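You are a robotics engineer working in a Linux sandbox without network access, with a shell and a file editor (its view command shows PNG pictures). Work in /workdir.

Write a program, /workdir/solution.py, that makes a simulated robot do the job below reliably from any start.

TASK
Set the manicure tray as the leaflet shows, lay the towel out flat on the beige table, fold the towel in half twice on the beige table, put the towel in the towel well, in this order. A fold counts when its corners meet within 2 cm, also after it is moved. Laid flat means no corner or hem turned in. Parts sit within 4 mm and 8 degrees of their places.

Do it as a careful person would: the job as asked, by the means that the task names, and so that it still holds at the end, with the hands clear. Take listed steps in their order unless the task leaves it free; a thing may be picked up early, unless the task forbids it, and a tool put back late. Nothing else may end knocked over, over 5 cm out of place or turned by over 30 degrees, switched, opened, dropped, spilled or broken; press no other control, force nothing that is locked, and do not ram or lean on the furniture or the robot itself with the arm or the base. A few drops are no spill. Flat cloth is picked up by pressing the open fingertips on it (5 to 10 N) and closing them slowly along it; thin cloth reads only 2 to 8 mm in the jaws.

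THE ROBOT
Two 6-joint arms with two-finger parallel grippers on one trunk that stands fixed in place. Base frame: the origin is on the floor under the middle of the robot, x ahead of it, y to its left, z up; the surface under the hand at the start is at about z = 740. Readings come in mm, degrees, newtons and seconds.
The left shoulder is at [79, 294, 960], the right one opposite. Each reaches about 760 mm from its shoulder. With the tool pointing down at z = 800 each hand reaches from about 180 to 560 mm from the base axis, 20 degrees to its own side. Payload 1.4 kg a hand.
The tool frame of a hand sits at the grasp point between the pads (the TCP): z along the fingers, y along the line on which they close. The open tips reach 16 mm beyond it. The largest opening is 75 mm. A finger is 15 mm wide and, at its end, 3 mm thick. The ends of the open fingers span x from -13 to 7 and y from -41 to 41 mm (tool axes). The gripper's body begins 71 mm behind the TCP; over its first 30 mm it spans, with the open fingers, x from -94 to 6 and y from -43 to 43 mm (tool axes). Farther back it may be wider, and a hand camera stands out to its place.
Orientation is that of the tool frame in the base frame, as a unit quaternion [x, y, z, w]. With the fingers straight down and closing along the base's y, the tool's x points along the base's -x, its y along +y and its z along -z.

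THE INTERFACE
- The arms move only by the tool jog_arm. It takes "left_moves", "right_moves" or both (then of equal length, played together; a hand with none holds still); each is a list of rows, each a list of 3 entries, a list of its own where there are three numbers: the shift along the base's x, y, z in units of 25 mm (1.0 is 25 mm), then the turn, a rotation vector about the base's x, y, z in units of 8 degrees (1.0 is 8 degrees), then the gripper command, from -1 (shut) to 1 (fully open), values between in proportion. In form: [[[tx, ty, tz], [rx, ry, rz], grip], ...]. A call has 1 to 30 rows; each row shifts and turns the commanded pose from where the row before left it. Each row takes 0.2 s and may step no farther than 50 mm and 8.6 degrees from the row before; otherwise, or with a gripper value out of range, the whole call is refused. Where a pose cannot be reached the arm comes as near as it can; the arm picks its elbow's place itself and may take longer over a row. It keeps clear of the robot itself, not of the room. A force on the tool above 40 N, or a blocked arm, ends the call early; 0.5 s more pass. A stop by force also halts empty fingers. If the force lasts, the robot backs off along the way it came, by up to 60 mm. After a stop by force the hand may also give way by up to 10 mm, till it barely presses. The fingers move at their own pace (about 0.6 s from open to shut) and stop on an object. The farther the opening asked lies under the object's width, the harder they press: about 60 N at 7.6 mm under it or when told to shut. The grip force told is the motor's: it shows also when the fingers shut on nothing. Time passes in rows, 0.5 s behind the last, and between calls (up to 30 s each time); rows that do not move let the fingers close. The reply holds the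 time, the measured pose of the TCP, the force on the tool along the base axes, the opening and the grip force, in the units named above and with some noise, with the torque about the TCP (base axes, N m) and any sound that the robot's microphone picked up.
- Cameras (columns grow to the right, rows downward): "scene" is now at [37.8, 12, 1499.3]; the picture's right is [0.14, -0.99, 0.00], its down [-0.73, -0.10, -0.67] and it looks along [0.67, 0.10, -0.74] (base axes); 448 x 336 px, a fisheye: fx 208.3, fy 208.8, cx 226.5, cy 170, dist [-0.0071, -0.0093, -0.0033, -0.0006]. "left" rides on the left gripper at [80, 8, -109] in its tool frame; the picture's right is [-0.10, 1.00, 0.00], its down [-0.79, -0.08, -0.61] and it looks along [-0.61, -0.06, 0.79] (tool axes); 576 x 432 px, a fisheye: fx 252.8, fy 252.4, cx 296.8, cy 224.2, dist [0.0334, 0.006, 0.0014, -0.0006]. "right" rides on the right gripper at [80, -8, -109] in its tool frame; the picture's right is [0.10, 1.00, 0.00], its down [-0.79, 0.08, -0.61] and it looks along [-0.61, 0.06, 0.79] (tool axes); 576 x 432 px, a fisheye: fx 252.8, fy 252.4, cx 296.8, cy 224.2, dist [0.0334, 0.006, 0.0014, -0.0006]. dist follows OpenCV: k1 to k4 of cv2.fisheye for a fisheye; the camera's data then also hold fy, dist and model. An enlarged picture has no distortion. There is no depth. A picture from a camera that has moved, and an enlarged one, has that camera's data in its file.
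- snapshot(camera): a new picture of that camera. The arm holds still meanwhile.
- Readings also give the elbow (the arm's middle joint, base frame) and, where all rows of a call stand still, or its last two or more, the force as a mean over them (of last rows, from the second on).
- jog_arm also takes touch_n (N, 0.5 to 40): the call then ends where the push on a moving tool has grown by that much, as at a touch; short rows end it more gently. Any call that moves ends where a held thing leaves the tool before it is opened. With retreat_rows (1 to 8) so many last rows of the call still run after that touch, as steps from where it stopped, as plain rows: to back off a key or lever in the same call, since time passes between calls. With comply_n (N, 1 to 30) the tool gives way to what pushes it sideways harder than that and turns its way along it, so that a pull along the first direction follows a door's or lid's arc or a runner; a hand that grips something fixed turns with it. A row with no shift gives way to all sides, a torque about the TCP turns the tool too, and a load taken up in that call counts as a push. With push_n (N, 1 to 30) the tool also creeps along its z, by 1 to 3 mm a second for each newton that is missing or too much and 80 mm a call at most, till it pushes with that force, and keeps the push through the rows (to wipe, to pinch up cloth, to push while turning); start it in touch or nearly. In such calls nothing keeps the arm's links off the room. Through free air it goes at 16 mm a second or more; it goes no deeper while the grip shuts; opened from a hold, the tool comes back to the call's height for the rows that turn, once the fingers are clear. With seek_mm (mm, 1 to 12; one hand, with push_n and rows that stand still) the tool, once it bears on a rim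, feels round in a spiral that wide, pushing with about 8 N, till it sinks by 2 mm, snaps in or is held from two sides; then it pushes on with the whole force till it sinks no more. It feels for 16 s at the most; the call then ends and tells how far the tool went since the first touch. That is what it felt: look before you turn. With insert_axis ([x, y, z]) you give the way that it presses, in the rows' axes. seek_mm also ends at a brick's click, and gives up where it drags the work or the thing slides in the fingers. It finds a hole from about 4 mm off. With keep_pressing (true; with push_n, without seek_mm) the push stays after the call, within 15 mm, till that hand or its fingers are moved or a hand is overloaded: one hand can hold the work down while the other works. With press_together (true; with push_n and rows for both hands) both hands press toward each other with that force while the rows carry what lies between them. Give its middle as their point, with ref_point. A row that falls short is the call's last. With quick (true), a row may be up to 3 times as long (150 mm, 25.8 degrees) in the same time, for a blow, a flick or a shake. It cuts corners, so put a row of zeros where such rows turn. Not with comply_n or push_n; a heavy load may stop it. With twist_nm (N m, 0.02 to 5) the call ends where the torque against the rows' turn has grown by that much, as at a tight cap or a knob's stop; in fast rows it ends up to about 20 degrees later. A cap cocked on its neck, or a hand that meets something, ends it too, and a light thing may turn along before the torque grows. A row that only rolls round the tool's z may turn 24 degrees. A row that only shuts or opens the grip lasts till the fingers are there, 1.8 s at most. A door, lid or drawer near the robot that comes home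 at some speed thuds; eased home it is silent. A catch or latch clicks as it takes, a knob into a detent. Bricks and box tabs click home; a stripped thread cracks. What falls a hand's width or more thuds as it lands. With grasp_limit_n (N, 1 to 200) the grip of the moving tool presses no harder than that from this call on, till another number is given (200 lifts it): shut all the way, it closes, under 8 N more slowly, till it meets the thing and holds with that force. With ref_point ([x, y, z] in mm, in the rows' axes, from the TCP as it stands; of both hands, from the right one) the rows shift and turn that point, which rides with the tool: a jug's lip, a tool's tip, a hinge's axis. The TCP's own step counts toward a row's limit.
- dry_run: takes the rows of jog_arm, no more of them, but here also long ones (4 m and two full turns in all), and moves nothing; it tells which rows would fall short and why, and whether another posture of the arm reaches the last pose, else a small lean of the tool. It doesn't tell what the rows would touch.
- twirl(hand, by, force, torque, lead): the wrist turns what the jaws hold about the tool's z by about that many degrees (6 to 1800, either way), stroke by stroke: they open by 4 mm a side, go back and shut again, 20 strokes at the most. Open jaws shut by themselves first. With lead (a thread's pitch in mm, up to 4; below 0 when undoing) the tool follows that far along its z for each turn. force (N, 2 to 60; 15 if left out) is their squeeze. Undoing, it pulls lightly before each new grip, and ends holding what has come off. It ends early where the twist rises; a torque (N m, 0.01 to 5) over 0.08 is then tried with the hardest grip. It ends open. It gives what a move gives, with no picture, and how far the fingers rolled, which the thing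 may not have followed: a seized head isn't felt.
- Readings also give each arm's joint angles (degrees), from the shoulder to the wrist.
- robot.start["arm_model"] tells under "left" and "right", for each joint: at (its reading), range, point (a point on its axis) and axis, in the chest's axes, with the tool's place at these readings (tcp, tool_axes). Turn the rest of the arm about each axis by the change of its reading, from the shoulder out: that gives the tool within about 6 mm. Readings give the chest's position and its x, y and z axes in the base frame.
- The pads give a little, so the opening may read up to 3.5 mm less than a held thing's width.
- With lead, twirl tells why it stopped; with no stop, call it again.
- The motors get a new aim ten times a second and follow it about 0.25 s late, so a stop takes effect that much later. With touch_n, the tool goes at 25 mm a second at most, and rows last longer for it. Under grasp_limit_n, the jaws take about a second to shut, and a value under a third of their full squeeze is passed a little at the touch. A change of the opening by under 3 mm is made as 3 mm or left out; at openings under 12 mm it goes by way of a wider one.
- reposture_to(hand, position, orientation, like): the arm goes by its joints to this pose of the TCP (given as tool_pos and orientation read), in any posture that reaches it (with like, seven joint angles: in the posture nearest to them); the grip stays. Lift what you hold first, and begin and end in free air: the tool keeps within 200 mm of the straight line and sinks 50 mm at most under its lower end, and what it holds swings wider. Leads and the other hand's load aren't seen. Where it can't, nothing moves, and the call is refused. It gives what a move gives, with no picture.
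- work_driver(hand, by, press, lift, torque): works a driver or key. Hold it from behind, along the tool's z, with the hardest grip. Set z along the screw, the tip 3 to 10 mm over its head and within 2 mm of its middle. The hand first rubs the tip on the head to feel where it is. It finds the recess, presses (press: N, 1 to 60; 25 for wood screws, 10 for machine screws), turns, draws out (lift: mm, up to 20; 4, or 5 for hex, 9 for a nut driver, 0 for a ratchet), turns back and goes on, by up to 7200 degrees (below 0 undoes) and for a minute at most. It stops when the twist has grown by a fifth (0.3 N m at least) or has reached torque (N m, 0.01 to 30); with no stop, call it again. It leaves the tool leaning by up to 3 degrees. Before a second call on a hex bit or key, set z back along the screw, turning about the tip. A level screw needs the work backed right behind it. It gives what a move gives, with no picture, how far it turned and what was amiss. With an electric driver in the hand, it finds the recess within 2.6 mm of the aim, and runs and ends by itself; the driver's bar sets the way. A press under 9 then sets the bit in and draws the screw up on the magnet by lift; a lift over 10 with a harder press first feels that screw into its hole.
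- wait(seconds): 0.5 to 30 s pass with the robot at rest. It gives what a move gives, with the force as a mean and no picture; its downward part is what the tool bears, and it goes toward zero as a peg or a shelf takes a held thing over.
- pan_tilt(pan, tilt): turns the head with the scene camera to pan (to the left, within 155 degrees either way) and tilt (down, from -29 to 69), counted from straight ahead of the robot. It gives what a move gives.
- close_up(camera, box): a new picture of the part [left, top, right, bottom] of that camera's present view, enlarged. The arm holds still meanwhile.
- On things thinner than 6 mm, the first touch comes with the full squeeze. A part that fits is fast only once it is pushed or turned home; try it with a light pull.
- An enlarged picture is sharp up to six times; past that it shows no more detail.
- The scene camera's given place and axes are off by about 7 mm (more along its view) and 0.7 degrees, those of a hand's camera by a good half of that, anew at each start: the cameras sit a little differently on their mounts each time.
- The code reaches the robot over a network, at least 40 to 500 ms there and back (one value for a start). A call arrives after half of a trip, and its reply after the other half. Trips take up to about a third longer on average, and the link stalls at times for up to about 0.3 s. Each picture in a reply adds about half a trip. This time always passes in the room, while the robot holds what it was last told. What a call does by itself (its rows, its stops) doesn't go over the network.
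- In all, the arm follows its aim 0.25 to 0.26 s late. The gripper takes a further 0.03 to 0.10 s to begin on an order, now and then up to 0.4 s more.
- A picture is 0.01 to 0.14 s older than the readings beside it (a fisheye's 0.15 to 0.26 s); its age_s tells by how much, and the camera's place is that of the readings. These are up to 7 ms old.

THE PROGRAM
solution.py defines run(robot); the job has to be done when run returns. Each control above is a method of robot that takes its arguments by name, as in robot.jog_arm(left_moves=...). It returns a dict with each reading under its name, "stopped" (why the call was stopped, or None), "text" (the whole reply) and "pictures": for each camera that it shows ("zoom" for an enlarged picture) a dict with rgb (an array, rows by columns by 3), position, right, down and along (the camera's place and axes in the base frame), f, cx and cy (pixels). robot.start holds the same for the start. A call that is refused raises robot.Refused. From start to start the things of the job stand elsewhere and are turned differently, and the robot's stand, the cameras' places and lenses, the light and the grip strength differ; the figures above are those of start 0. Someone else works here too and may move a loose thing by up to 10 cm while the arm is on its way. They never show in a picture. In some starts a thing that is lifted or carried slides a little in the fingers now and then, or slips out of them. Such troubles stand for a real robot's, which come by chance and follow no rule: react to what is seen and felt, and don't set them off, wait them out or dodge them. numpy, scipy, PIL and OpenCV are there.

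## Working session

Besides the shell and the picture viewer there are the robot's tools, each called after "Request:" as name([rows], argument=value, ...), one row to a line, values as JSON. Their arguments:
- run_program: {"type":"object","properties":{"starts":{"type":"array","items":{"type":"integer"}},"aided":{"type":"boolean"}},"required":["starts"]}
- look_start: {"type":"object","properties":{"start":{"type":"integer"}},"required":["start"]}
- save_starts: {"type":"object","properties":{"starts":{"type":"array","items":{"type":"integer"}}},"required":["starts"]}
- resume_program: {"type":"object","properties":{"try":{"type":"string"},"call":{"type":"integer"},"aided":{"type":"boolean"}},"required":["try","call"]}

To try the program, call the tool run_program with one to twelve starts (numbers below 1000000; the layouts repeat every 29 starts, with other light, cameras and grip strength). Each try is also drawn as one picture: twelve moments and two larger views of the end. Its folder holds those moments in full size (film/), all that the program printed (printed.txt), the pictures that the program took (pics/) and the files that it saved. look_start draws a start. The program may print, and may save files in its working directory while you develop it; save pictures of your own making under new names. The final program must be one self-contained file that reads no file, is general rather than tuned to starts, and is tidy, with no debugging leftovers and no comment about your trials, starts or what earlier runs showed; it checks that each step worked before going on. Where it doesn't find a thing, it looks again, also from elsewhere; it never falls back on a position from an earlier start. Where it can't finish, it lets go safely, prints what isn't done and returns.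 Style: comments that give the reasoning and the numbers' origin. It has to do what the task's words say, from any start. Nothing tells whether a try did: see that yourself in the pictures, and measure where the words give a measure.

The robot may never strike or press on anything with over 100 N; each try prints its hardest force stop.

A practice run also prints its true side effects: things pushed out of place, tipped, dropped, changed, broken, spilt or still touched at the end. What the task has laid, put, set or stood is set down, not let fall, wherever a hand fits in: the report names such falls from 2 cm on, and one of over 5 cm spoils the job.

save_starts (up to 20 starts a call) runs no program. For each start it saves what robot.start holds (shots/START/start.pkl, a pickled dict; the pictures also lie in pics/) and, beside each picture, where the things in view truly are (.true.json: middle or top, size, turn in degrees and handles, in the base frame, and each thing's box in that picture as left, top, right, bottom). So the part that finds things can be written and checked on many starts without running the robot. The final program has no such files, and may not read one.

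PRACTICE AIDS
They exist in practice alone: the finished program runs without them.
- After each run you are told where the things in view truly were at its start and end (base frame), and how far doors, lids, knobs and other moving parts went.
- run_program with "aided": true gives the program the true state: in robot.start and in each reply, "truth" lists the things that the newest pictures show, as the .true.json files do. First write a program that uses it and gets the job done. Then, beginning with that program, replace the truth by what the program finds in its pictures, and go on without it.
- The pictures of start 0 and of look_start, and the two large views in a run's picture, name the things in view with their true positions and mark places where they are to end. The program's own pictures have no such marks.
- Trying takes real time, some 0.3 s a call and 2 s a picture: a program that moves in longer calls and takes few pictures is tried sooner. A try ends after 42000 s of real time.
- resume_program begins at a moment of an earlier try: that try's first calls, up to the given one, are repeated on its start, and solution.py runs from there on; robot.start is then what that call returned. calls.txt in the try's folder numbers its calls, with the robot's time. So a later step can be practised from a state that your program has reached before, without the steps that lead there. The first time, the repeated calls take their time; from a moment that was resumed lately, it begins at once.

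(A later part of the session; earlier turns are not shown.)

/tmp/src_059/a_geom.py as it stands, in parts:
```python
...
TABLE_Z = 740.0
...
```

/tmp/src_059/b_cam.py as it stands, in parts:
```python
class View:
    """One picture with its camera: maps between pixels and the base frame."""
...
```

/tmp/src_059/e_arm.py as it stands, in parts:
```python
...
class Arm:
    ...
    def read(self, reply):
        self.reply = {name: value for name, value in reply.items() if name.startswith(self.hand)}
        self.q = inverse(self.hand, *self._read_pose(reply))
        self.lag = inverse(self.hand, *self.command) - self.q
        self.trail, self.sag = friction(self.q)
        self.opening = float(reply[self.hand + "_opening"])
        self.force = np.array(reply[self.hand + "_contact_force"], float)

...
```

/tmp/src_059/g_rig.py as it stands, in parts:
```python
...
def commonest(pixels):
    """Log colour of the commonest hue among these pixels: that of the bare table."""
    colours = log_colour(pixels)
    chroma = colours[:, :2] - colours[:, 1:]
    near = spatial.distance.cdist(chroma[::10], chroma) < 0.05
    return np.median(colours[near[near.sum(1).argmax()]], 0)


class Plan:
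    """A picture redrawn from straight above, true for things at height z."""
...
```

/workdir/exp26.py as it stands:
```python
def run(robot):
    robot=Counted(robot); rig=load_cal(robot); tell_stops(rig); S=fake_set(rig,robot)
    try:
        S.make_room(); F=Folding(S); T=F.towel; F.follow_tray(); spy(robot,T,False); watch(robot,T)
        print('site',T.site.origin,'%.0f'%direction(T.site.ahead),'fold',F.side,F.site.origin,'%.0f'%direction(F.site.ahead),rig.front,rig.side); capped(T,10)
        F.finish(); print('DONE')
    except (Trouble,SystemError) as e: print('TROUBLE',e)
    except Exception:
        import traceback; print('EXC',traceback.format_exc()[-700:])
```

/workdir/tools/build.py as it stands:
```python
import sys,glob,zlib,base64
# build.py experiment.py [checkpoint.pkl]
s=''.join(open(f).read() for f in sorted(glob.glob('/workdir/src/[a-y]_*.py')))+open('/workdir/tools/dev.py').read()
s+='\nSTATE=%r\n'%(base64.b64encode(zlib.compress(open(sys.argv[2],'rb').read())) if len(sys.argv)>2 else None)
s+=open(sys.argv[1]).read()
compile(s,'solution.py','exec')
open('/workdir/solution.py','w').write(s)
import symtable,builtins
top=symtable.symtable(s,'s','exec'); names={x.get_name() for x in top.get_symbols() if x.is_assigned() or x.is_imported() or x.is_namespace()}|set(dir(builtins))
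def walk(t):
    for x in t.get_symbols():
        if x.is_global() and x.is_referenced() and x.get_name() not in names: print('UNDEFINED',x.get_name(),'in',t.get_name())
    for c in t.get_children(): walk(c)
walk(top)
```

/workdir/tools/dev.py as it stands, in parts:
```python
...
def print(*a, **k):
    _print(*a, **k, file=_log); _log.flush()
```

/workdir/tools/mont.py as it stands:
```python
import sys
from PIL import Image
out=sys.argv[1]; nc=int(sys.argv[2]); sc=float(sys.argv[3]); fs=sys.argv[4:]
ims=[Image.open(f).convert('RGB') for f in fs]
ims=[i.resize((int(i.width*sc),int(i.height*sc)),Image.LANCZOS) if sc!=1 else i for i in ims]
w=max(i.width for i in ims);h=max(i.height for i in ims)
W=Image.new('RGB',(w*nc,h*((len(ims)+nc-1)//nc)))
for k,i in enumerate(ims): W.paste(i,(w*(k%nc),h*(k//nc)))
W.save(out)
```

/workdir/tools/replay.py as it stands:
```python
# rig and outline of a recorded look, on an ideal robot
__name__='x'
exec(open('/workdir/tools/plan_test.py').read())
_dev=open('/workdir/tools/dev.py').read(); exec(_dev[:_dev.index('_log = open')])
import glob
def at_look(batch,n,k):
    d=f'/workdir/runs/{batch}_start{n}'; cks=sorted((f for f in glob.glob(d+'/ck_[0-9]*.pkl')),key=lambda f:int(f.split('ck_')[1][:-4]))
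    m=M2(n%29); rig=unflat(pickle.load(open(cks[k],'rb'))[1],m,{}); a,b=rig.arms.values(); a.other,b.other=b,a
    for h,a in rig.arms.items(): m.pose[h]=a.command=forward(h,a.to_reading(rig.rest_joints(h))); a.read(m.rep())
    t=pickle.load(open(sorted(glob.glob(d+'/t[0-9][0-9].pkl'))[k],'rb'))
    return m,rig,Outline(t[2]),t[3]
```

```bash
cd /workdir && head -20 runs/061_start23/log.txt | cut -c1-220; ls runs/061_start23/pics | head -40; python tools/mont.py v/m.png 3 1 $(ls runs/061_start23/pics/*scene*.png | sed -n '2p;5p;8p')
```

```text
  room 0 -13.789037753407626 [ 438.9 -115.4   93.2]
site [260.  40.] 0 fold 1 [290.  40.] 0 212.0 422.0
None call 17 t 12 [[539, 220, 744], [468, 149, 743], [314, 65, 748], [489, 222, 750]] open 0.3 top 807.0 sides [100 175 235  50] area 274 rect [283. 139.]
 pinch left [476.8 183.7] L 2 op 56.0 cost 14 yaw 24 tilt 0 -> 5.3
 pinch right [360.4  73.7] L 1 op 54.0 cost 27 yaw 58 tilt 30 -> 3.7
turn_over call 51 t 91 [[354, 321, 746], [328, 70, 743], [564, 34, 749], [554, 288, 749]] open 0.83 top 764.0 sides [253 239 253 202] area 726 rect [293. 264.]
 pinch left [397.2 303.2] L 1 op 54.0 cost 2 yaw -99 tilt 0 -> 4.1
 pinch right [371.   80.3] L 1 op 54.0 cost 30 yaw 50 tilt 30 -> 3.9
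  let ['r miss [1, 8, 1] slant 2 yaw 1', 'l miss [5, -6, -1] slant 2 yaw -0'] [[301, 59], [305, 281]] [[304, 290, 772], [285, 39, 775], [598, 31, 747], [602, 288, 749]]
Towel: the towel is not in view
Towel: the towel is not in view
Towel: the towel is not in view
Towel: the towel is not in view
Towel: the towel is not in view
Towel: the towel is not in view
Towel: the towel is not in view
Towel: the towel is not in view
Towel: the towel is not in view
Towel: the towel is not in view
Towel: the towel is not in view
000_left.json
000_left.png
000_right.json
000_right.png
000_scene.json
000_scene.png
010_scene.json
010_scene.png
011_zoom.json
011_zoom.png
012_zoom.json
012_zoom.png
013_zoom.json
013_zoom.png
014_scene.json
014_scene.png
015_zoom.json
015_zoom.png
016_scene.json
016_scene.png
017_zoom.json
017_zoom.png
018_scene.json
018_scene.png
019_zoom.json
019_zoom.png
023_scene.json
023_scene.png
032_scene.json
032_scene.png
060_scene.json
060_scene.png
061_zoom.json
061_zoom.png
062_scene.json
062_scene.png
063_zoom.json
063_zoom.png
067_scene.json
067_scene.png
```

View /workdir/v/m.png

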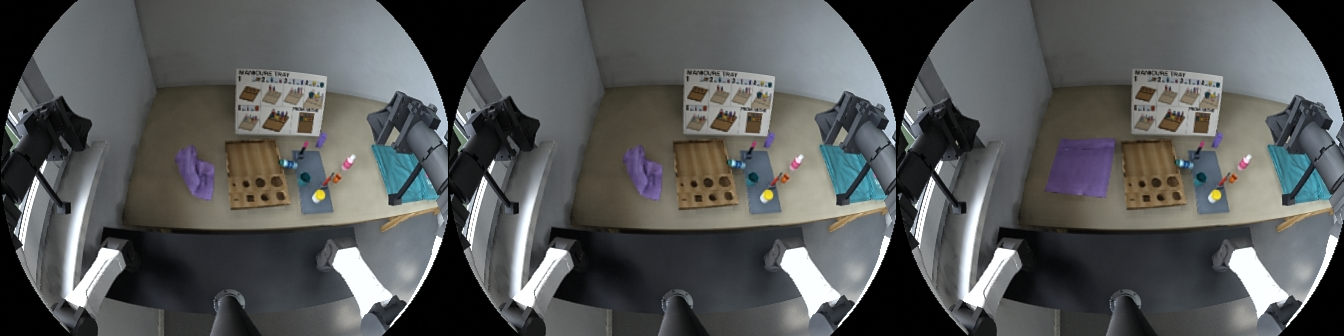

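```bash
cd /workdir && grep -n "table_colour\|commonest" src/*.py tools/*.py | cut -c1-170; cat src/b_cam.py | sed -n 1,49p; cat tools/devcloth.py
```

```text
src/g_rig.py:23:def commonest(pixels):
src/g_rig.py:24:    """Log colour of the commonest hue among these pixels: that of the bare table."""
src/g_rig.py:96:    def table_colour(self):
src/g_rig.py:98:        return commonest(plan.rgb[plan.seen])
src/g_rig.py:109:        c = log_colour(plan.rgb) - self.table_colour()
src/i_find.py:39:        return Sight(self.rig.close_view(points), self.rig.table_colour(), self.room, 2.5)
src/i_find.py:54:        return Sight(view, commonest(view.rgb[px[:, 1], px[:, 0]]), self.room, doubt, (view, fingers), 1.5 * (len(arm.load) > 0))
src/n_towel.py:197:        self.patch = self.purple(plan.rgb, rig.table_colour()) > 0.25
src/n_towel.py:198:        rough = self.outline(plan, rig.table_colour()).points
src/n_towel.py:202:        return self.outline(self.plan, rig.table_colour())
src/n_towel.py:206:        now = self.purple(self.rough_plan().rgb, self.rig.table_colour()) > 0.4


class View:
    """One picture with its camera: maps between pixels and the base frame."""

    def __init__(self, pic):
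        self.rgb = np.asarray(pic["rgb"])
        self.p = np.array(pic["position"], float)
        u, _, vt = np.linalg.svd(np.column_stack([pic["right"], pic["down"], pic["along"]]))
        self.R = u @ vt
        self.f = np.array([pic["f"], pic.get("fy", pic["f"])], float)
        self.c = np.array([pic["cx"], pic["cy"]], float)
        self.dist = np.array(pic["dist"], float) if pic.get("model") == "fisheye" else None

    def _bend(self, theta):
        t2, k = theta * theta, self.dist
        return theta * (1 + t2 * (k[0] + t2 * (k[1] + t2 * (k[2] + t2 * k[3]))))

    def pixels(self, X):
        """Pixels of points given in the camera's own axes."""
        if self.dist is None:
            return X[..., :2] / np.maximum(X[..., 2:], 1e-3) * self.f + self.c
        r = np.hypot(X[..., 0], X[..., 1]) + 1e-9
        theta = np.minimum(np.arctan2(r, X[..., 2]), 1.6)
        return X[..., :2] * (self._bend(theta) / r)[..., None] * self.f + self.c

    def project(self, P):
        return self.pixels((np.asarray(P, float) - self.p) @ self.R)

    def own_rays(self, px):
        m = (np.asarray(px, float) - self.c) / self.f
        r = np.linalg.norm(m, axis=-1, keepdims=True) + 1e-9
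        theta = np.arctan(r) if self.dist is None else r.copy()
        if self.dist is not None:
            for _ in range(8):
                theta = np.minimum(theta + r - self._bend(theta), 1.6)
        return np.concatenate([m / r * np.sin(theta), np.cos(theta)], -1)

    def rays(self, px):
        return self.own_rays(px) @ self.R.T

    def on_plane(self, px, z):
        d = self.rays(px)
        return self.p + d * ((z - self.p[2]) / np.minimum(d[..., 2], -1e-3))[..., None]

    def inside(self, px, border=2):
        h, w = self.rgb.shape[:2]
        return ((px[..., 0] >= border) & (px[..., 0] <= w - 1 - border)
                & (px[..., 1] >= border) & (px[..., 1] <= h - 1 - border))
def show(robot,rig,tag,zoom=True):
    rig.overview(); t=robot.truth['towel']; c=np.array(t['own_corners'])
    if zoom:
        m=np.array(t['centre'],float); rig.close_view(m+np.array([[-200,-200,0],[200,200,0],[-200,200,0],[200,-200,0]]))
    print(tag,'call',robot.n,'t',robot.t,c.astype(int).tolist(),'open',t['lies_open'],'top',t['top_z'],'sides',np.linalg.norm(c-np.roll(c,-1,0),axis=1).astype(int))
    return np.array([mine(rig,robot,p) for p in c])
def mine(rig,robot,p):
    t=robot.truth['manicure tray']; return rz(rig.tray[2]-t['yaw'])@(np.array(p,float)-[t['centre'][0],t['centre'][1],0])+[rig.tray[0],rig.tray[1],0]
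def P(*a): return np.array(a,float)
def pinch(a,xy,R,opening=38,force=5,z=757):
    g=np.r_[xy[:2],z+40]; g0=opening/37.5-1
    a.through([(g+[0,0,50],R),(g,R)],grip=g0); a.settle(g,R,mm=2,tries=2)
    a.through([(np.r_[g[:2],z],R)],step=8,still=1)
    base=a.q+a.lag; d=a.pressing([0,0,-force])
    a._send([base+d*.5,base+d,base+d]+[base+d]*10,[g0]*3+list(np.linspace(g0,-1,8))+[-1,-1]); print('pinch',a.pose()[0],a.force,a.opening)
def load_cal(robot):
    rig=Rig(robot)
    for l,r,fix,head,tray in CALS:
        if np.linalg.norm(np.r_[l,r]-np.r_[robot.start['left_tool_pos'],robot.start['right_tool_pos']])<3:
            for a,f in zip(rig.arms.values(),fix): a.set_fix(np.array(f))
            rig.head_fix=tuple(np.array(h) for h in head); robot.pan_tilt(pan=0,tilt=60)
            rig.rest_both()
            rig.overview(); rig.set_tray(np.array(tray)); rig.find_table(); return rig
    rig.calibrate(); checkpoint(robot,'cal',rig)
    pickle.dump((robot.start['left_tool_pos'],robot.start['right_tool_pos'],[a.fix for a in rig.arms.values()],rig.head_fix,rig.tray),open('cal.pkl','wb'))
    return rig
_n=[0]
def seen(robot,T,tag,o=None):
    o=o or T.look(); t=robot.truth['towel']; c=np.array([mine(T.rig,robot,p) for p in t['own_corners']])
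    print(tag,'call',robot.n,'t',int(robot.t),c.astype(int).tolist(),'open',t['lies_open'],'top',t['top_z'],'sides',np.linalg.norm(c-np.roll(c,-1,0),axis=1).astype(int),'area',int(o.area/100),'rect',o.rectangle()[2].round())
    D=spatial.distance.pdist(c[:,:2])
    if 'fold' in tag or 'well' in tag: n=o.rectangle()[1]; print('   GAPS',D.round(),((c-c[c[:,2].argmin()])[:,:2]@np.c_[n,left_of(n)]).round().astype(int).tolist(),c[:,2].astype(int))
    im=T.plan.rgb.copy(); px=lambda p: tuple(T.plan.to_px(p).round().astype(int).tolist())
    for t in o.tips(): cv2.line(im,px(t.xy-4*t.inward),px(t.xy-16*t.inward),(0,255,0) if t.crisp else (255,255,0),2)
    for k,p in enumerate(c): cv2.circle(im,px(p),3+3*k,(255,0,0),1)
    im=np.ascontiguousarray(im.transpose(1,0,2)[::-1,::-1]); im=cv2.resize(im,None,fx=.7,fy=.7,interpolation=cv2.INTER_AREA); cv2.putText(im,tag,(3,14),0,.5,(255,255,255),1)
    _n[0]+=1; cv2.imwrite('t%02d.png'%_n[0],im[...,::-1]); pickle.dump((T.plan.rgb,T.plan.low,o.points,c),open('t%02d.pkl'%_n[0],'wb'))
    return o,c
def corners(robot,rig): return np.array([mine(rig,robot,p) for p in robot.truth['towel']['own_corners']])
def rescue(T,e):
    print(' TROUBLE',e)
    for a in (T.left,T.right):
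        p,R=a.pose()
        if p[2]<1150:
            a.jaws(40)
            try: a.through([(p+40*UP,R)])
            except Trouble: pass
def true_solids(rig,robot):
    for n,t in robot.truth.items():
        if n in ('manicure tray','towel','beige table','towel well') or 'centre' not in t: continue
        c=mine(rig,robot,t['centre']); s=np.array(t['size'])/2
        if t.get('tilt',0)>5: s[:]=s.max()
        rig.room.solids[n]=Solid(c,rz(t['yaw']),s)
    R,p=tray_pose(rig.tray)
    for n,h in dict(lotion=99,cleanser=84,block=85,file=110,cup=42,jar=44,pot=36,pusher=112).items():
        x,y,r,_=HOLES[n]; rig.room.solids['set '+n]=Solid(p+R@[x,y,6+h/2],R,[r+2,r+2,h/2],True)
def film(rig,tag):
    v=rig.overview(); im=cv2.resize(v.rgb[90:336,60:300],None,fx=1.5,fy=1.5,interpolation=cv2.INTER_CUBIC); cv2.putText(im,tag,(3,14),0,.5,(255,255,255),1)
    _n[0]+=1; cv2.imwrite('t%02d.png'%_n[0],im[...,::-1])
def fences(a,b): m=at((a[:2]+b[:2])/2,0); return (m,unit(at(a[:2]-b[:2],0))),(m,unit(at(b[:2]-a[:2],0)))
def handpic(a,tag,size=60):
    v=a.look(); p,R=a.pose(); z=a.look_closely(v,p+R[:,2]*14+np.array([[size,0,0],[-size,0,0],[0,size,0],[0,-size,0]]),0)
    im=cv2.resize(z.rgb,(380,380),interpolation=cv2.INTER_AREA); cv2.putText(im,tag,(3,14),0,.5,(255,255,255),1)
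    _n[0]+=1; cv2.imwrite('t%02d.png'%_n[0],im[...,::-1])

def spy(robot,T,pics=True):
    look=T.look; H=T.hands; pinch=H.pinch; k=[0]
    def look2(*a):
        o=look(*a); seen(robot,T,str(getattr(T,'last',None)),o); k[0]+=1; checkpoint(robot,'%d'%robot.n,T.rig); return o
    def pinch2(a,p,*args):
        w=pinch(a,p,*args); print(' pinch',a.hand,p.xy,'L',p.layers,'op',p.opening,'cost %.0f yaw %.0f tilt %.0f'%(p.cost,direction(p.R[:,1])-90,math.degrees(math.acos(min(1,-p.R[2,2])))),'->',w)
        if pics and p.layers: handpic(a,'%s L%d %.1f'%(a.hand,p.layers,w))
        return w
    T.look=look2; H.pinch=pinch2
def blockers(rig,arm,q,op=50,lim=45):
    C,r=arm_shapes(arm,[q],op); c=C[0,0]; out={n:(round((s.distance(c)-r).min()),int((s.distance(c)-r).argmin())) for n,s in list(rig.room.solids.items())+[('body%d'%k,b) for k,b in enumerate(rig.room.body)] if (s.distance(c)-r).min()<lim}
    g=gaps_between((C,r),rig.room.other_arm(arm))[0]
    if g<lim: out['arm']=round(g)
    return out
def tell_stops(rig):
    global drive
    d=drive
    def drive(plans,**k):
        try: d(plans,**k)
        except Trouble as e:
            print('  STOP',str(e)[:150],[(a.hand,a.joints().round().tolist(),blockers(rig,a,a.joints(),a.opening)) for a in rig.arms.values()]); raise
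def watch(robot,T):
    H=T.hands; let_go=H.let_go; carry=H.carry; last={}
    def carry2(ways,*a,**k):
        carry(ways,*a,**k)
        inward=a[1] if len(a)>1 else None
        for arm,w in ways.items():
            R=arm.pose()[1]; W=H.held[arm].turned(inward[arm]) if inward else R
            last[arm]='%s miss %s slant %.0f yaw %.0f'%(arm.hand[0],(H.holding(arm)-w[-1]).round().astype(int).tolist(),math.degrees(math.acos(min(1,R[2]@W[2]))),wrap(direction(R[:,1])-direction(W[:,1])))
    def let2(ways,*a,**k):
        if getattr(T,'last','') in ('first_fold','second_fold','put_in_well','lay_flat'):
            T.rig.overview(); print('  let',[last.get(x) for x in ways],[H.holding(x)[:2].round().astype(int).tolist() for x in ways],corners(robot,T.rig).round().astype(int).tolist())
        let_go(ways,*a,**k)
    H.carry=carry2; H.let_go=let2
def capped(T,N):
    look=T.look; n=[0]
    def f(*a):
        o=look(*a); n[0]+=1
        if n[0]>=N and not a: raise SystemError('cap')
        return o
    T.look=f
def slide(T,xy,vec,force,top=7,opening=40):
    a=T.left; R=tool_R(wrap(direction(vec),180),0); p=at(xy,TABLE_Z+TIP+top)
    T.rig.room.travel(a,a.inverse(p+45*UP,R),opening); a.through([(p+12*UP,R)],step=12); a.settle(p+12*UP,R,mm=1.5,tries=2)
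    way=a.commands(a.solve(line([a.pose(),(p,R)],4.0))); push=a.pressing([0,0,-force])
    drive({a:(way+[way[-1]+push*k for k in (.5,1,1)],[a.grip]*(len(way)+3))}); p0=a.pose()[0]; f0=a.force; aim=np.zeros(2); log=[]
    for _ in range(4):
        miss=vec-(a.pose()[0]-p0)[:2]
        if np.linalg.norm(miss)<1.5: break
        way=a.commands(a.solve(line([(p+at(aim,0),R),(p+at(aim+miss,0),R)],3.0)),a.inverse(p+at(aim,0),R)); aim=aim+miss
        drive({a:([q+push for q in way+way[-1:]*2],[a.grip]*(len(way)+2))}); log.append((a.pose()[0]-p0).round(1).tolist())
    here=a.pose()[0]; a.through([(here+10*UP,R),(here+45*UP,R)],step=5)
    print(' slide',xy,vec,force,'z %.1f'%(p0[2]-TABLE_Z-TIP),f0,log)
NAMES=dict(cleanser='cleanser bottle',lotion='hand lotion bottle',file='salon file',block='shine block',jar='cuticle cream jar',cup='soaking cup',pusher='cuticle pusher',pot='dappen pot')
def pack(s): return dict(view=s.view.__dict__,table=s.table,doubt=s.doubt,fingers=s.fingers and (s.fingers[0].__dict__,s.fingers[1].astype(np.uint8)))
def pose_of(t): return t and (t.p,t.R,t.quality)
def record(robot,S,keep=True):
    F=S.finder; rig=S.rig; n=[0]; cur={}
    def dump(tag,**d):
        n[0]+=1
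        if keep: pickle.dump(dict(d,solids={k:v.__dict__ for k,v in rig.room.solids.items()},tray=rig.tray,front=rig.front,side=rig.side,truth=dict(robot.truth)),open('r%03d_%s.pkl'%(n[0],tag),'wb'))
    def wrap_(o,name,f):
        g=getattr(o,name); setattr(o,name,lambda *a,**k: f(g,*a,**k))
    def vs(name,p):
        t=robot.truth[NAMES[name]]; return '%s tilt %.0f/%d q %.2f'%((p.middle-mine(rig,robot,t['centre'])).round().astype(int).tolist(),p.tilt,t['tilt'],p.quality) if p else None
    def search(g,name,sights,low,high):
        p=g(name,sights,low,high)
        if cur.get('sights') is not sights: cur['sights']=sights; dump('survey',sights=[pack(s) for s in sights],low=low,high=high)
        t=robot.truth[NAMES[name]]
        if n[0]>1 or not p or p.quality<.4 or abs(p.tilt-t['tilt'])>5 or np.linalg.norm(p.middle-mine(rig,robot,t['centre']))>9: print(' found',name,vs(name,p))
        return p
    wrap_(F,'search',search)
    def closer(g,*a): cur['close']=g(*a); return cur['close']
    wrap_(F,'closer',closer)
    def look_again(g,arm,name,s):
        before=F.parts[name]; p=None
        try: p=g(arm,name,s); return p
        finally:
            dump('pick_'+name,sight=pack(cur['close']),guess=pose_of(before),found=pose_of(p),tool=arm.pose())
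            print('  look',p and '%s tilt %.0f q %.2f'%(p.middle-before.middle,p.tilt,p.quality))
    wrap_(S,'look_again',look_again)
    def pick(g,name,m):
        cur['name']=name; z=m.part.R.T@m.pose[1]
        print(name,'t %d call %d'%(robot.t,robot.n),m.arm.hand,'cost %.0f lean %.0f width %.0f/%.0f'%(m.cost,math.degrees(math.atan2(-z[2,0],-z[2,2])),m.width,m.opening),'STOP%d'%m.goal.tilt if np.linalg.norm(m.goal.p-S.hole(name).p)>1 else ''); return g(name,m)
    wrap_(S,'pick',pick)
    for a in rig.arms.values():
        def jaws(g,o,*x,**k):
            w=g(o,*x,**k)
            if o==0 and 'name' in cur and k.get('grasp_limit_n',0)<30: print('  grip',w)
            return w
        wrap_(a,'jaws',jaws)
    def see_held(g,arm):
        before=S.held; s=g(arm); h=S.held; dump('held_'+cur['name'],sight=pack(cur['close']),guess=pose_of(before),found=pose_of(h),tool=arm.pose(),opening=arm.opening,filled=S.filled()); turn=np.degrees(rotvec(h.R@before.R.T))
        if h is before or np.linalg.norm(h.p-before.p)>2.5 or np.linalg.norm(turn)>3: print('  held op %.1f'%arm.opening,'foot',h.p-before.p,'turn',turn,'SAME' if h is before else '')
        return s
    wrap_(S,'see_held',see_held)
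    def see_tray(g,sight,name):
        fit=fit_tray(sight.view,rig.tray,S.filled()+[name],near=True); R,p=sight.view.R@fit.R,sight.view.p+sight.view.R@fit.t; d=S.hole(name,(R,p)).p-S.hole(name).p
        if fit.count<100 or fit.share<.55 or np.linalg.norm(d)>3: print('  tray n %d share %.2f'%(fit.count,fit.share),d)
        return g(sight,name)
    wrap_(S,'see_tray',see_tray)
    def lower(g,arm,p,R):
        ok=g(arm,p,R); print('  lower','P'*ok[1],arm.pose()[0]-p); return ok
    wrap_(S,'lower',lower)
    def footed(g,part,sights):
        p=g(part,sights); name=[n for n in SHAPES if SHAPES[n] is part.shape][0]
        if name=='file' or p.quality<.3:
            dump('set_'+name,sight=pack(sights[0]),guess=pose_of(part),found=pose_of(p)); t=robot.truth[NAMES[name]]
            print('   true',name,(mine(rig,robot,t['centre'])-S.hole(name).middle).round(1),t['tilt'])
        return p
    wrap_(F,'footed',footed)
def report(robot,S):
    S.rig.rest_both(); S.rig.overview(); S.rig.close_view(S.rig.tray_corners(),12); out=[]
    for n in ORDER:
        t=robot.truth[NAMES[n]]; d=mine(S.rig,robot,t['centre'])-S.hole(n).middle
        if np.linalg.norm(d)>3.5 or t['tilt']>5: out.append((n,d.round().tolist(),t['tilt']))
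    print('PARTS t %d'%robot.t,'OK' if not out else out)
def fake_set(rig,robot):
    S=Setting(rig); true_solids(rig,robot); S.finder.find_board()
    for k in [k for k in rig.room.solids if k.startswith('set ') or k=='manicure board']: del rig.room.solids[k]
    for n in ORDER: S.finder.note(n,S.hole(n))
    return S
```

```bash
cd /workdir && cat src/i_find.py && sed -n 1,110p src/h_part.py
```

```text
BOARD = Shape([(0, 150, "slate"), (8, 150, "slate")], depth=70 / 150)
HOLDERS = {"file holder": (113, 40), "pusher holder": (-35, -40)}       # on the board, from its middle
LEAFLET = Shape([(0, 210, "white"), (297, 210, "white")], depth=0.004)
SEEN = 0.3                                      # true fits have a quality of 0.4 to 0.8, false ones up to 0.25


def shifts(xs, ys):
    return np.transpose(combinations(xs, ys, [0.0]))


def finger_mask(view, pose, opening, holding):
    """Where the gripper hides things from its own camera. What it holds is hidden by the fingers' fronts alone."""
    mask = np.zeros(view.rgb.shape[:2], np.float32)
    x, y, z, _, side = HAND_SHAPE.T
    points = np.c_[x - 1, y + side * (opening + 2), z - 1]
    rail = np.transpose(combinations([-90, 7], np.arange(-60, 61, 20), [-100, -69]))
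    for piece in [points[(side == s) & ((x > 5) | (not holding))] for s in (-0.5, 0.5)] + [rail]:
        cv2.fillConvexPoly(mask, cv2.convexHull(view.project(piece @ pose[1].T + pose[0]).round().astype(np.int32)), 1.0)
    return mask if holding else cv2.dilate(mask, np.ones((9, 9)))


class Finder:
    """Finds the parts and what stands round them, and keeps the room's picture of them."""

    def __init__(self, rig):
        self.rig, self.room = rig, rig.room
        self.parts, self.board = {}, None

    def note(self, name, part):
        """Enters a part as standing or lying there; None while it is in a hand."""
        self.parts[name] = part
        self.room.solids.pop(name, None)
        if part:
            self.room.solids[name] = part.solid()

    def head_sight(self, points):
        return Sight(self.rig.close_view(points), self.rig.table_colour(), self.room, 2.5)

    def head_sights(self, low, high):
        """Enlarged pictures of a part of the table, in tiles of at most 300 mm."""
        xs, ys = (np.linspace(a, b, math.ceil((b - a) / 300) + 1) for a, b in zip(low, high))
        return [self.head_sight(np.transpose(combinations(xs[i:i + 2], ys[j:j + 2], [TABLE_Z, TABLE_Z + 70])))
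                for i in range(len(xs) - 1) for j in range(len(ys) - 1)]

    def hand_sight(self, arm, doubt=0.01):
        view = arm.look()
        fingers = finger_mask(view, arm.pose(), arm.opening, len(arm.load) > 0)
        bare = shifts(np.arange(self.rig.front + 10, 900, 6), np.arange(-700, self.rig.side, 6)) + TABLE_Z * UP
        px = view.project(bare[self.room.floor(bare, 15.0) == TABLE_Z])
        px = px[view.inside(px) & (np.linalg.norm(px - view.c, axis=1) < 290) & (sample(fingers, px) == 0)]
        px = np.unique(px.astype(int) // 6, axis=0) * 6
        return Sight(view, commonest(view.rgb[px[:, 1], px[:, 0]]), self.room, doubt, (view, fingers), 1.5 * (len(arm.load) > 0))

    def hide_behind_others(self, sight, thing):
        """Adds the parts that stand between the hand's camera and this thing to what is hidden in its sight."""
        view, mask = sight.fingers
        way = (thing.middle - view.p)[:2]
        for part in filter(None, self.parts.values()):
            if 0 < (part.middle - view.p)[:2] @ way < way @ way - 15 * np.linalg.norm(way):
                cv2.fillConvexPoly(mask, cv2.convexHull(view.project(part.edges(view.p)[0]).round().astype(np.int32)), 1.0)

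    def closer(self, arm, sight, thing):
        return Sight(arm.look_closely(sight.view, thing.corners()), sight.table, self.room, sight.doubt, sight.fingers, sight.shade)

    @staticmethod
    def best_of(guesses, sights, grid, mm, prior, count, reaches=(10, 6, 4, 3, 2, 1.5)):
        """Slides each guess over a grid, and fits the few that come out best."""
        scores = [guess.scan(sights, grid, mm) for guess in guesses]
        best = np.argsort([-score.max() for score in scores])[:count]
        return max((Thing(guesses[k].shape, guesses[k].p + grid[scores[k].argmax()], guesses[k].R).fitted(sights, prior, reaches)
                    for k in best), key=lambda thing: thing.quality)

    def find_board(self):
        """Finds the board with its two holders, anywhere before the right arm, and the first time the leaflet behind it."""
        sight = self.head_sight(np.transpose(combinations([self.rig.front, 720], [-560, -80], [TABLE_Z])))
        guesses = [Thing(BOARD, [self.rig.front + 200, -300, TABLE_Z], rz(turn)) for turn in range(-40, 41, 4)]
        board = self.best_of(guesses, [sight], shifts(np.arange(-120, 151, 10), np.arange(-200, 181, 10)), 6.0,
                             spread(np.eye(3), (30, 30, 0.1), (0.1, 0.1, 6)), 3)
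        if board.quality < 0.15:
            if self.board:
                return
            raise Trouble("the board is not in view")
        self.board, self.room.solids["board"] = board, Solid(board.middle, board.R, np.r_[BOARD.half, 4])
        for name, xy in HOLDERS.items():
            self.room.solids[name] = Solid(board.p + board.R @ at(xy, 14), board.R, [15, 15, 14])
        if "leaflet" not in self.room.solids:
            self.find_leaflet()

    def find_leaflet(self):
        """Finds the leaflet, which stands behind the board and leans back by 27 degrees."""
        guesses = [Thing(LEAFLET, self.board.p + [245, 115, 0], rz(turn) @ ry(27) @ rz(90)) for turn in range(-28, 29, 4)]
        sight, prior = self.head_sight(np.vstack([guess.corners() for guess in guesses])), spread(np.eye(3), (30, 30, 1), (2, 2, 6))
        leaflet = self.best_of(guesses, [sight], shifts(np.arange(-30, 41, 5), np.arange(-70, 71, 5)), 6.0, prior, 3, (10, 6, 4))
        # Its printed frame looks much like its edges, so fits are begun on either side.
        leaflet = max((Thing(LEAFLET, leaflet.p + shift, leaflet.R).fitted([sight], prior, (8, 6, 4, 4))
                       for shift in shifts(np.arange(-20, 41, 10), (-10, 0, 10))), key=lambda thing: thing.quality)
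        self.room.solids["leaflet"] = leaflet.solid()

    def rested(self, part, sights):
        """Fits a part again; one that is nearly upright or level is just so, as it rests on something flat."""
        shape, R, middle = part.shape, part.R, part.middle
        tilt = next((angle for angle in (0, 90) if abs(part.tilt - angle) < 7), None)
        if tilt is None:
            return part.fitted(sights, spread(np.eye(3), (6, 6, 3), 5))
        R = rot(unit(np.cross(UP, R[:, 2])) * math.radians(tilt - part.tilt)) @ R
        if tilt == 0:
            # In a holder or a hole the foot is 18 mm under the rim.
            floor = self.room.floor(part.p, 0.0)
            middle[2] = floor - HOLE_DEPTH * (floor > part.p[2] + 9) + shape.height / 2
        else:
            R = R @ rz(wrap(direction(R[2]), 90))
            middle[2] = self.room.floor(middle, 0.0) + shape.half[1]
        return Thing(shape, middle - R[:, 2] * shape.height / 2, R).fitted(sights, spread(np.eye(3), (6, 6, 1.5), (1 + tilt / 60,) * 2 + (10,)))

    @staticmethod
    def footed(part, sights):
        """Fits a part whose foot is held by its hole, while it may lean a little; the file far more across its flat."""
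        prior, to_foot = spread(np.eye(3), (1.2, 1.2, 1.5), 3), np.eye(6)
        to_foot[:3, 3:] = np.cross(np.eye(3), part.p - part.middle).T
        leans = [part.R @ rx(lean) for lean in ((-6, -3, 0, 3, 6) if part.shape.half[1] < 3 else (0,))]
        return max((Thing(part.shape, part.at(HOLE_DEPTH / 2) - R[:, 2] * HOLE_DEPTH / 2, R).fitted(sights, to_foot.T @ prior @ to_foot, (4, 3, 2, 1.5))
                    for R in leans), key=lambda thing: thing.quality)

    def search(self, name, sights, low, high):
        """Looks for a part, standing or lying, wherever the sights agree on a patch of its key paint."""
        shape, found = SHAPES[name], []
        spins = [0] if shape.depth is None else range(0, 90 if shape.depth == 1 else 180, 15)
        grid = np.dstack(np.meshgrid(np.arange(low[0], high[0], 4.0), np.arange(low[1], high[1], 4.0), [0.0]))
        floor = self.room.floor(grid, 0.0)
        floor[floor > TABLE_Z + TRAY_TOP] -= HOLE_DEPTH
        for turns, foot in (([rz(spin) for spin in spins], 0), ([rz(yaw) @ ry(90) @ rz(90) for yaw in range(0, 360, 15)], shape.half[1])):
            points = grid + (floor + foot + shape.key[1] * turns[0][2, 2])[..., None] * UP
            shown = np.array([sight.shows(points) for sight in sights])
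            votes = (shown * [sight.match(PAINTS[shape.key[0]], points) for sight in sights]).sum(0) / (shown.sum(0) + 0.5)
            # A large patch of the paint is the towel or the clothes.
            votes = cv2.GaussianBlur(votes, (0, 0), 1.2) - 1.2 * cv2.blur(votes, (23, 23))
            peaks = (votes == ndimage.maximum_filter(votes, 9)) & (votes > max(0.05, 0.4 * votes.max()))
            for point in points[peaks][np.argsort(-votes[peaks])[:3]]:
                near = [sight for sight in sights if sight.shows(point)]
                guesses = [Thing(shape, point - R[:, 2] * shape.key[1], R) for R in turns]
                best = self.best_of(guesses, near, shifts(*[np.arange(-16, 17, 4)] * 2), 2.5, spread(np.eye(3), (10, 10, 4), 15), 3)
                best = self.rested(best, near)
                # Both ends of a cup look much alike, and the scan doesn't tell them apart.
                flipped = self.rested(Thing(shape, best.at(shape.height), best.R @ rx(180)), near)
                found.append(flipped if flipped.quality > (1.0 if best.tilt > 45 else 1.2) * best.quality else best)
                if found[-1].quality > 0.55:
                    return found[-1]
        return max(found, key=lambda part: part.quality, default=None)

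    def look_down_on(self, arm, target):
        """A sight of the target from 330 mm, in the half of the picture that the fingers leave free."""
        turn, pitch = combinations(range(-60, 61, 20), range(-10, 41, 10))
        R = tool_R(arm.heading(target) + turn, pitch)
        joints = arm.inverse(at(target, TABLE_Z + 20) - R @ (330 * unit([-0.31, 0, 0.95]) + arm.mount[0]), R)
        cost = 0.2 * np.abs(turn) + np.abs(pitch) + 999 * (arm.margin(joints) < 6) + 999 * (self.room.gaps(arm, joints, 75.0) < 30)
        if cost.min() > 999:
            raise NoWay("no place to look from")
        self.room.travel(arm, joints[cost.argmin()], 75.0, 45.0)
        arm.jaws(75)
        return self.hand_sight(arm, 2.0)

    def survey(self, names):
        """Makes sure where these parts are. Those that are not where they were are looked for, from the head
        and from a hand: first round the board, then all over the table. Returns those that are not found."""
        rig, middle = self.rig, self.board.middle[:2]
        for wide, low, high, targets in (
                (False, (rig.front - 10, middle[1] - 380), middle + (350, 130), middle + [(-80, -120), (140, -60), (120, -230)]),
                (True, (rig.front - 10, -760), (790, rig.side), [(330, -540), (520, -330), (310, -200), rig.tray[:2]])):
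            rig.rest_both()
            rig.overview()
            known = [name for name in names if self.parts.get(name)]
            sights = self.head_sights(low, high)
            names = [name for name in names if name not in known or self.parts[name].fitted(
                sights + [self.head_sight(self.parts[name].corners())] * (not any(s.shows(self.parts[name].middle) for s in sights)),
                spread(np.eye(3), 1.0, 1.0), (4, 2)).quality < SEEN]
            if not names:
                break
            # Till they are found, they may be anywhere, and as tall as the tallest.
            self.room.solids["unknown"] = upright_box(at(low, TABLE_Z), at(high, TABLE_Z + 125))
            for target in targets:
                with contextlib.suppress(Trouble):
                    sights.append(self.look_down_on(rig.arms["right"], target))
            del self.room.solids["unknown"]
            for name in names:
                part = self.search(name, sights, low, high)
                self.note(name, part if part and part.quality > SEEN else None)
            names = [name for name in names if not self.parts[name]]
            if not names:
                break
        return names


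# Paints, read off close-ups against white in the table's light: log(red / green),
# log(blue / green), and the least and the greatest log brightness.
PAINTS = {
    "magenta": (1.1, 0.55, -1.2, 0.4), "pink": (0.25, 0.11, -0.7, 1.0), "white": (0.0, 0.0, -0.5, 1.2),
    "blue": (-0.9, 0.6, -1.6, 0.1), "sky": (-0.32, 0.11, -0.7, 0.9), "teal": (-0.85, 0.03, -2.0, 0.3),
    "purple": (0.2, 0.55, -1.2, 0.5), "black": (0.0, 0.1, -3.0, -1.2), "yellow": (0.13, -0.95, -0.5, 0.8),
    "red": (1.27, -0.22, -1.2, 0.2), "orange": (0.85, -1.0, -1.9, 0.2), "slate": (-0.12, 0.17, -1.1, 0.1),
    "teal lip": (-0.7, 0.03, -1.8, 0.6), "orange lip": (0.8, -0.9, -1.6, 0.6)}
TABLE_TINT = np.array([0.05, 0.0, -0.15])


def likeness(colours, paints, shade=0.0):
    """How well log colours match paints, from 0 to 1. Gloss and blur change the depth of a hue, but not its kind.

    In the shade of a hand a paint may be so much darker, and what is nearly black shows no hue."""
    chroma, hue, light = colours[..., ::2] - colours[..., 1:2], paints[..., :2], colours.mean(-1)
    size = np.linalg.norm(hue, axis=-1)
    depth = np.clip((chroma * hue).sum(-1) / (size ** 2 + 1e-6), 0.65, 1.45)
    off = np.sum((chroma - depth[..., None] * hue) ** 2, -1) / (0.055 + 0.12 * size) ** 2
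    beyond = np.maximum(np.maximum(paints[..., 2] - shade - light, light - paints[..., 3]), 0) / 0.2
    return np.exp(-0.5 * (off * (np.clip(light + 2.1, 0, 1) if shade else 1) + beyond ** 2))


class Shape:
    """A thing's form in its own axes: the origin under its foot, z up along it.

    Bands are (height, half width, paint below) from the foot up; over a cup's lip they go down again. The
    section is round, or with depth a rectangle that is so many times as deep as wide. grips are heights
    at which the pads may hold it. A glossy side mirrors the table for so many mm from its outline."""

    def __init__(self, bands, key=None, grips=(), depth=None, gloss=0.5):
        z, r = np.array([band[:2] for band in bands], float).T
        self.height, self.key, self.grips, self.depth, self.gloss = z.max(), key, grips, depth, gloss
        self.half = r.max() * np.array([1.0, depth or 1.0])
        hollow = z[-1] < self.height
        self.profile = (z[:-2], r[:-2]) if hollow else (z, r)
        turn = np.radians(np.arange(0, 360, 9))
        section = np.c_[np.cos(turn), np.sin(turn)] if depth is None else np.array([[1, -1], [1, 1], [-1, 1], [-1, -1]]) * [1, depth]
        rings = np.array([np.c_[b * section, np.full(len(section), a)] for a, b in zip(np.r_[0, z, z[-1] - 300 * hollow], np.r_[0, r, 0])])
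        onward = np.roll(rings, -1, 1)
        normals = np.cross(onward[1:] - rings[:-1], rings[1:] - onward[:-1])
        normals /= np.linalg.norm(normals, axis=-1, keepdims=True)
        names = [band[2] for band in bands] + [bands[0 if hollow else -1][2]]
        samples = []
        for k in range(1, len(rings) - 1):
            for i in range(len(section)):
                # An edge runs round the ring, and another one up from it; the face on its left comes first.
                edges = [(rings[k, i], onward[k, i], (k, i), (k - 1, i)), (rings[k, i], rings[k + 1, i], (k, i - 1), (k, i))]
                for a, b, left, right in edges[:2 - (k == len(rings) - 2)]:
                    length = np.linalg.norm(b - a)
                    count = int(length / (3.5 + self.half[0] / 20)) + 1
                    # The edges of a lip have the same hue on both sides.
                    apart = not (hollow and k >= len(z) - 2)
                    samples += [np.r_[a + (b - a) * (j + 0.5) / count, (b - a) / length, normals[left], normals[right],
                                      PAINTS[names[left[0]]], apart, PAINTS[names[right[0]]], apart, length / count] for j in range(count)]
        self.points, self.along, *self.normals, left, right, self.weights = np.split(np.array(samples), [3, 6, 9, 12, 17, 22], 1)
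        self.paints = left, right

    def edges(self, eye):
        """The outline and the borders between paints as seen from eye: points, their way along, the way out of
        the paint across the line of sight, that paint with whether another hue lies beyond, and weights."""
        sight = eye - self.points
        left, right = ((normal * sight).sum(1) > 0 for normal in self.normals)
        shown = (left != right) | left & (self.paints[0] != self.paints[1]).any(1)
        points, along, left = self.points[shown], self.along[shown], left[shown, None]
        sight = sight[shown] / np.linalg.norm(sight[shown], axis=1, keepdims=True)
        out = np.cross(along, sight) * np.where(left, 1, -1)
        size = np.linalg.norm(out, axis=1)
        # One part of the thing may hide another.
        way = points[:, None] + sight[:, None] * np.arange(1.5, 45, 3)[:, None]
        wide = np.hypot(way[..., 0], way[..., 1]) if self.depth is None else np.abs(way[..., :2] / [1, self.depth]).max(-1)
        free = (wide > np.interp(way[..., 2], *self.profile, 0, 0) - 0.5).all(1) & (size > 0.2)
        columns = points, along, out / (size[:, None] + 1e-9), np.where(left, *(p[shown] for p in self.paints)), self.weights[shown, 0] * size
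        return [column[free] for column in columns]


def block_shape(depth):
    return Shape([(0, 11.3, "purple"), (1.2, 12.5, "purple"), (83.8, 12.5, "purple"), (85, 11.3, "purple")], ("purple", 42), (42, 56, 70), depth)


# Measured in close-ups. A key is the paint that a part is looked for by, and the height of that paint's middle.
SHAPES = {
    "cleanser": Shape([(0, 13.9, "sky"), (1, 15.1, "sky"), (21, 15.4, "sky"), (51.6, 15.4, "blue"), (59, 15, "sky"), (62, 13.1, "sky"),
                       (65.5, 10.1, "sky"), (82.8, 10.1, "teal"), (84, 8.8, "teal")], ("blue", 36), (38, 48)),
    "lotion": Shape([(0, 16.7, "pink"), (1.4, 18.1, "pink"), (21.5, 18.4, "pink"), (66.8, 18.4, "magenta"), (73.4, 18, "pink"),
                     (76.4, 16.1, "pink"), (80.9, 10.1, "pink"), (97.5, 10.1, "white"), (99, 9, "white")], ("magenta", 44), (45, 60)),
    "file": Shape([(0, 8, "black"), (75, 8, "black"), (110, 8, "magenta")], ("magenta", 92), (60, 75, 92), 0.25),
    "block": block_shape(1.0),
    "jar": Shape([(0, 18.7, "white"), (1.5, 20.3, "white"), (31.7, 20.6, "white"), (31.7, 21, "yellow"), (42.8, 21, "yellow"),
                  (44, 20.1, "yellow")], ("yellow", 41), (36,)),
    "cup": Shape([(0, 21.6, "teal"), (0.4, 22.6, "teal"), (41, 24.4, "teal"), (42, 22.9, "teal lip"), (40.9, 21.5, "teal lip")],
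                 ("teal", 32), (34,), gloss=4.0),
    "pusher": Shape([(0, 5, "red"), (2, 6.1, "red"), (68.4, 6.1, "red"), (78.6, 3.1, "red"), (78.6, 2.5, "red"), (100, 2.7, "white"),
                     (106.5, 4.2, "white"), (112, 2.5, "white")], ("red", 45), (45, 57)),
    "pot": Shape([(0, 13, "orange"), (0.5, 13.6, "orange"), (35.1, 15.5, "orange"), (36, 14.5, "orange lip"), (35, 13, "orange lip")],
                 ("orange", 22), (30,), gloss=4.0)}


class Sight:
    """A view in colours that don't depend on the light. Its camera may be off by doubt mm.

    fingers, (a view, a mask in it), tells where the gripper is in the way."""

    def __init__(self, view, table, room, doubt, fingers=None, shade=0.0):
        self.view, self.table, self.room, self.doubt, self.fingers, self.shade = view, table, room, doubt, fingers, shade
        self.image = cv2.GaussianBlur(log_colour(view.rgb), (0, 0), 0.7) - (table - TABLE_TINT).astype(np.float32)
        self.maps = {}
```

```bash
cd /workdir && cat > /tmp/t30.py <<'E'
exec(open('/workdir/tools/replay.py').read())
import json
from PIL import Image
def pic(f):
    d=json.load(open(f[:-4]+'.json')); d['rgb']=np.array(Image.open(f).convert('RGB')); return d
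for run in ('061_start23','060_start118','060_start137','061_start6'):
    fs=sorted(glob.glob('/workdir/runs/%s/pics/*_scene.png'%run))[1:]
    out=[]
    for f in fs[::max(1,len(fs)//14)]:
        d=pic(f)
        try: v=View(d)
        except Exception as e: print(d.keys()); raise
        plan = Plan(v, (270, -600), (600, 400), TABLE_Z, 6.0)
        c=commonest(plan.rgb[plan.seen]); out.append(np.r_[c.mean(),c[0]-c[1],c[2]-c[1]].round(2).tolist())
    print(run,out)
E
python tools/build.py exp26.py >/dev/null; python /tmp/t30.py
```

```text
061_start23 [[4.340000152587891, 0.07000000029802322, -0.1899999976158142], [4.510000228881836, 0.18000000715255737, 0.4399999976158142], [4.510000228881836, 0.20000000298023224, 0.44999998807907104], [4.510000228881836, 0.18000000715255737, 0.4399999976158142], [4.53000020980835, 0.1899999976158142, 0.4399999976158142], [4.53000020980835, 0.18000000715255737, 0.4399999976158142], [4.510000228881836, 0.18000000715255737, 0.4399999976158142], [4.420000076293945, 0.1899999976158142, 0.46000000834465027], [4.420000076293945, 0.1899999976158142, 0.4699999988079071], [4.510000228881836, 0.18000000715255737, 0.4399999976158142], [4.519999980926514, 0.20000000298023224, 0.44999998807907104], [4.519999980926514, 0.18000000715255737, 0.44999998807907104], [4.510000228881836, 0.18000000715255737, 0.4399999976158142], [4.53000020980835, 0.1899999976158142, 0.4399999976158142], [4.519999980926514, 0.18000000715255737, 0.4399999976158142]]
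060_start118 [[5.079999923706055, 0.07999999821186066, -0.1599999964237213], [5.090000152587891, 0.07000000029802322, -0.17000000178813934], [5.090000152587891, 0.07000000029802322, -0.17000000178813934], [5.099999904632568, 0.07000000029802322, -0.17000000178813934], [5.099999904632568, 0.07000000029802322, -0.17000000178813934], [5.130000114440918, 0.07000000029802322, -0.1599999964237213], [5.130000114440918, 0.07000000029802322, -0.1599999964237213], [5.130000114440918, 0.07000000029802322, -0.1599999964237213], [5.119999885559082, 0.07000000029802322, -0.1599999964237213], [5.199999809265137, 0.07000000029802322, -0.1599999964237213], [4.449999809265137, 0.009999999776482582, 0.0], [5.199999809265137, 0.07000000029802322, -0.1599999964237213], [5.150000095367432, 0.05999999865889549, -0.1599999964237213], [5.190000057220459, 0.05999999865889549, -0.1599999964237213], [5.190000057220459, 0.05999999865889549, -0.1599999964237213], [4.960000038146973, 0.09000000357627869, -0.17000000178813934]]
060_start137 [[5.0, 0.09000000357627869, -0.18000000715255737], [5.0, 0.09000000357627869, -0.18000000715255737], [5.0, 0.09000000357627869, -0.17000000178813934], [4.989999771118164, 0.09000000357627869, -0.18000000715255737], [4.989999771118164, 0.07999999821186066, -0.18000000715255737], [5.0, 0.09000000357627869, -0.18000000715255737], [5.0, 0.09000000357627869, -0.18000000715255737], [5.03000020980835, 0.09000000357627869, -0.17000000178813934], [5.019999980926514, 0.07999999821186066, -0.17000000178813934], [5.03000020980835, 0.07999999821186066, -0.17000000178813934], [5.010000228881836, 0.09000000357627869, -0.18000000715255737], [5.039999961853027, 0.07999999821186066, -0.18000000715255737], [4.949999809265137, 0.09000000357627869, -0.17000000178813934], [5.010000228881836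, 0.07999999821186066, -0.18000000715255737], [5.0, 0.07999999821186066, -0.18000000715255737], [5.019999980926514, 0.09000000357627869, -0.17000000178813934]]
061_start6 [[4.909999847412109, 0.029999999329447746, -0.14000000059604645], [4.900000095367432, 0.03999999910593033, -0.12999999523162842], [4.889999866485596, 0.03999999910593033, -0.14000000059604645], [4.889999866485596, 0.03999999910593033, -0.12999999523162842], [4.940000057220459, 0.03999999910593033, -0.12999999523162842], [4.909999847412109, 0.029999999329447746, -0.14000000059604645], [4.949999809265137, 0.029999999329447746, -0.12999999523162842], [5.03000020980835, 0.029999999329447746, -0.12999999523162842], [4.920000076293945, 0.029999999329447746, -0.14000000059604645], [5.019999980926514, 0.029999999329447746, -0.12999999523162842], [4.949999809265137, 0.029999999329447746, -0.12999999523162842], [5.019999980926514, 0.029999999329447746, -0.14000000059604645], [4.96999979019165, 0.029999999329447746, -0.14000000059604645], [4.980000019073486, 0.029999999329447746, -0.12999999523162842], [4.96999979019165, 0.029999999329447746, -0.12999999523162842], [4.940000057220459, 0.029999999329447746, -0.12999999523162842], [4.920000076293945, 0.029999999329447746, -0.14000000059604645], [4.940000057220459, 0.03999999910593033, -0.12999999523162842], [5.019999980926514, 0.029999999329447746, -0.12999999523162842], [4.909999847412109, 0.029999999329447746, -0.14000000059604645]]
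```

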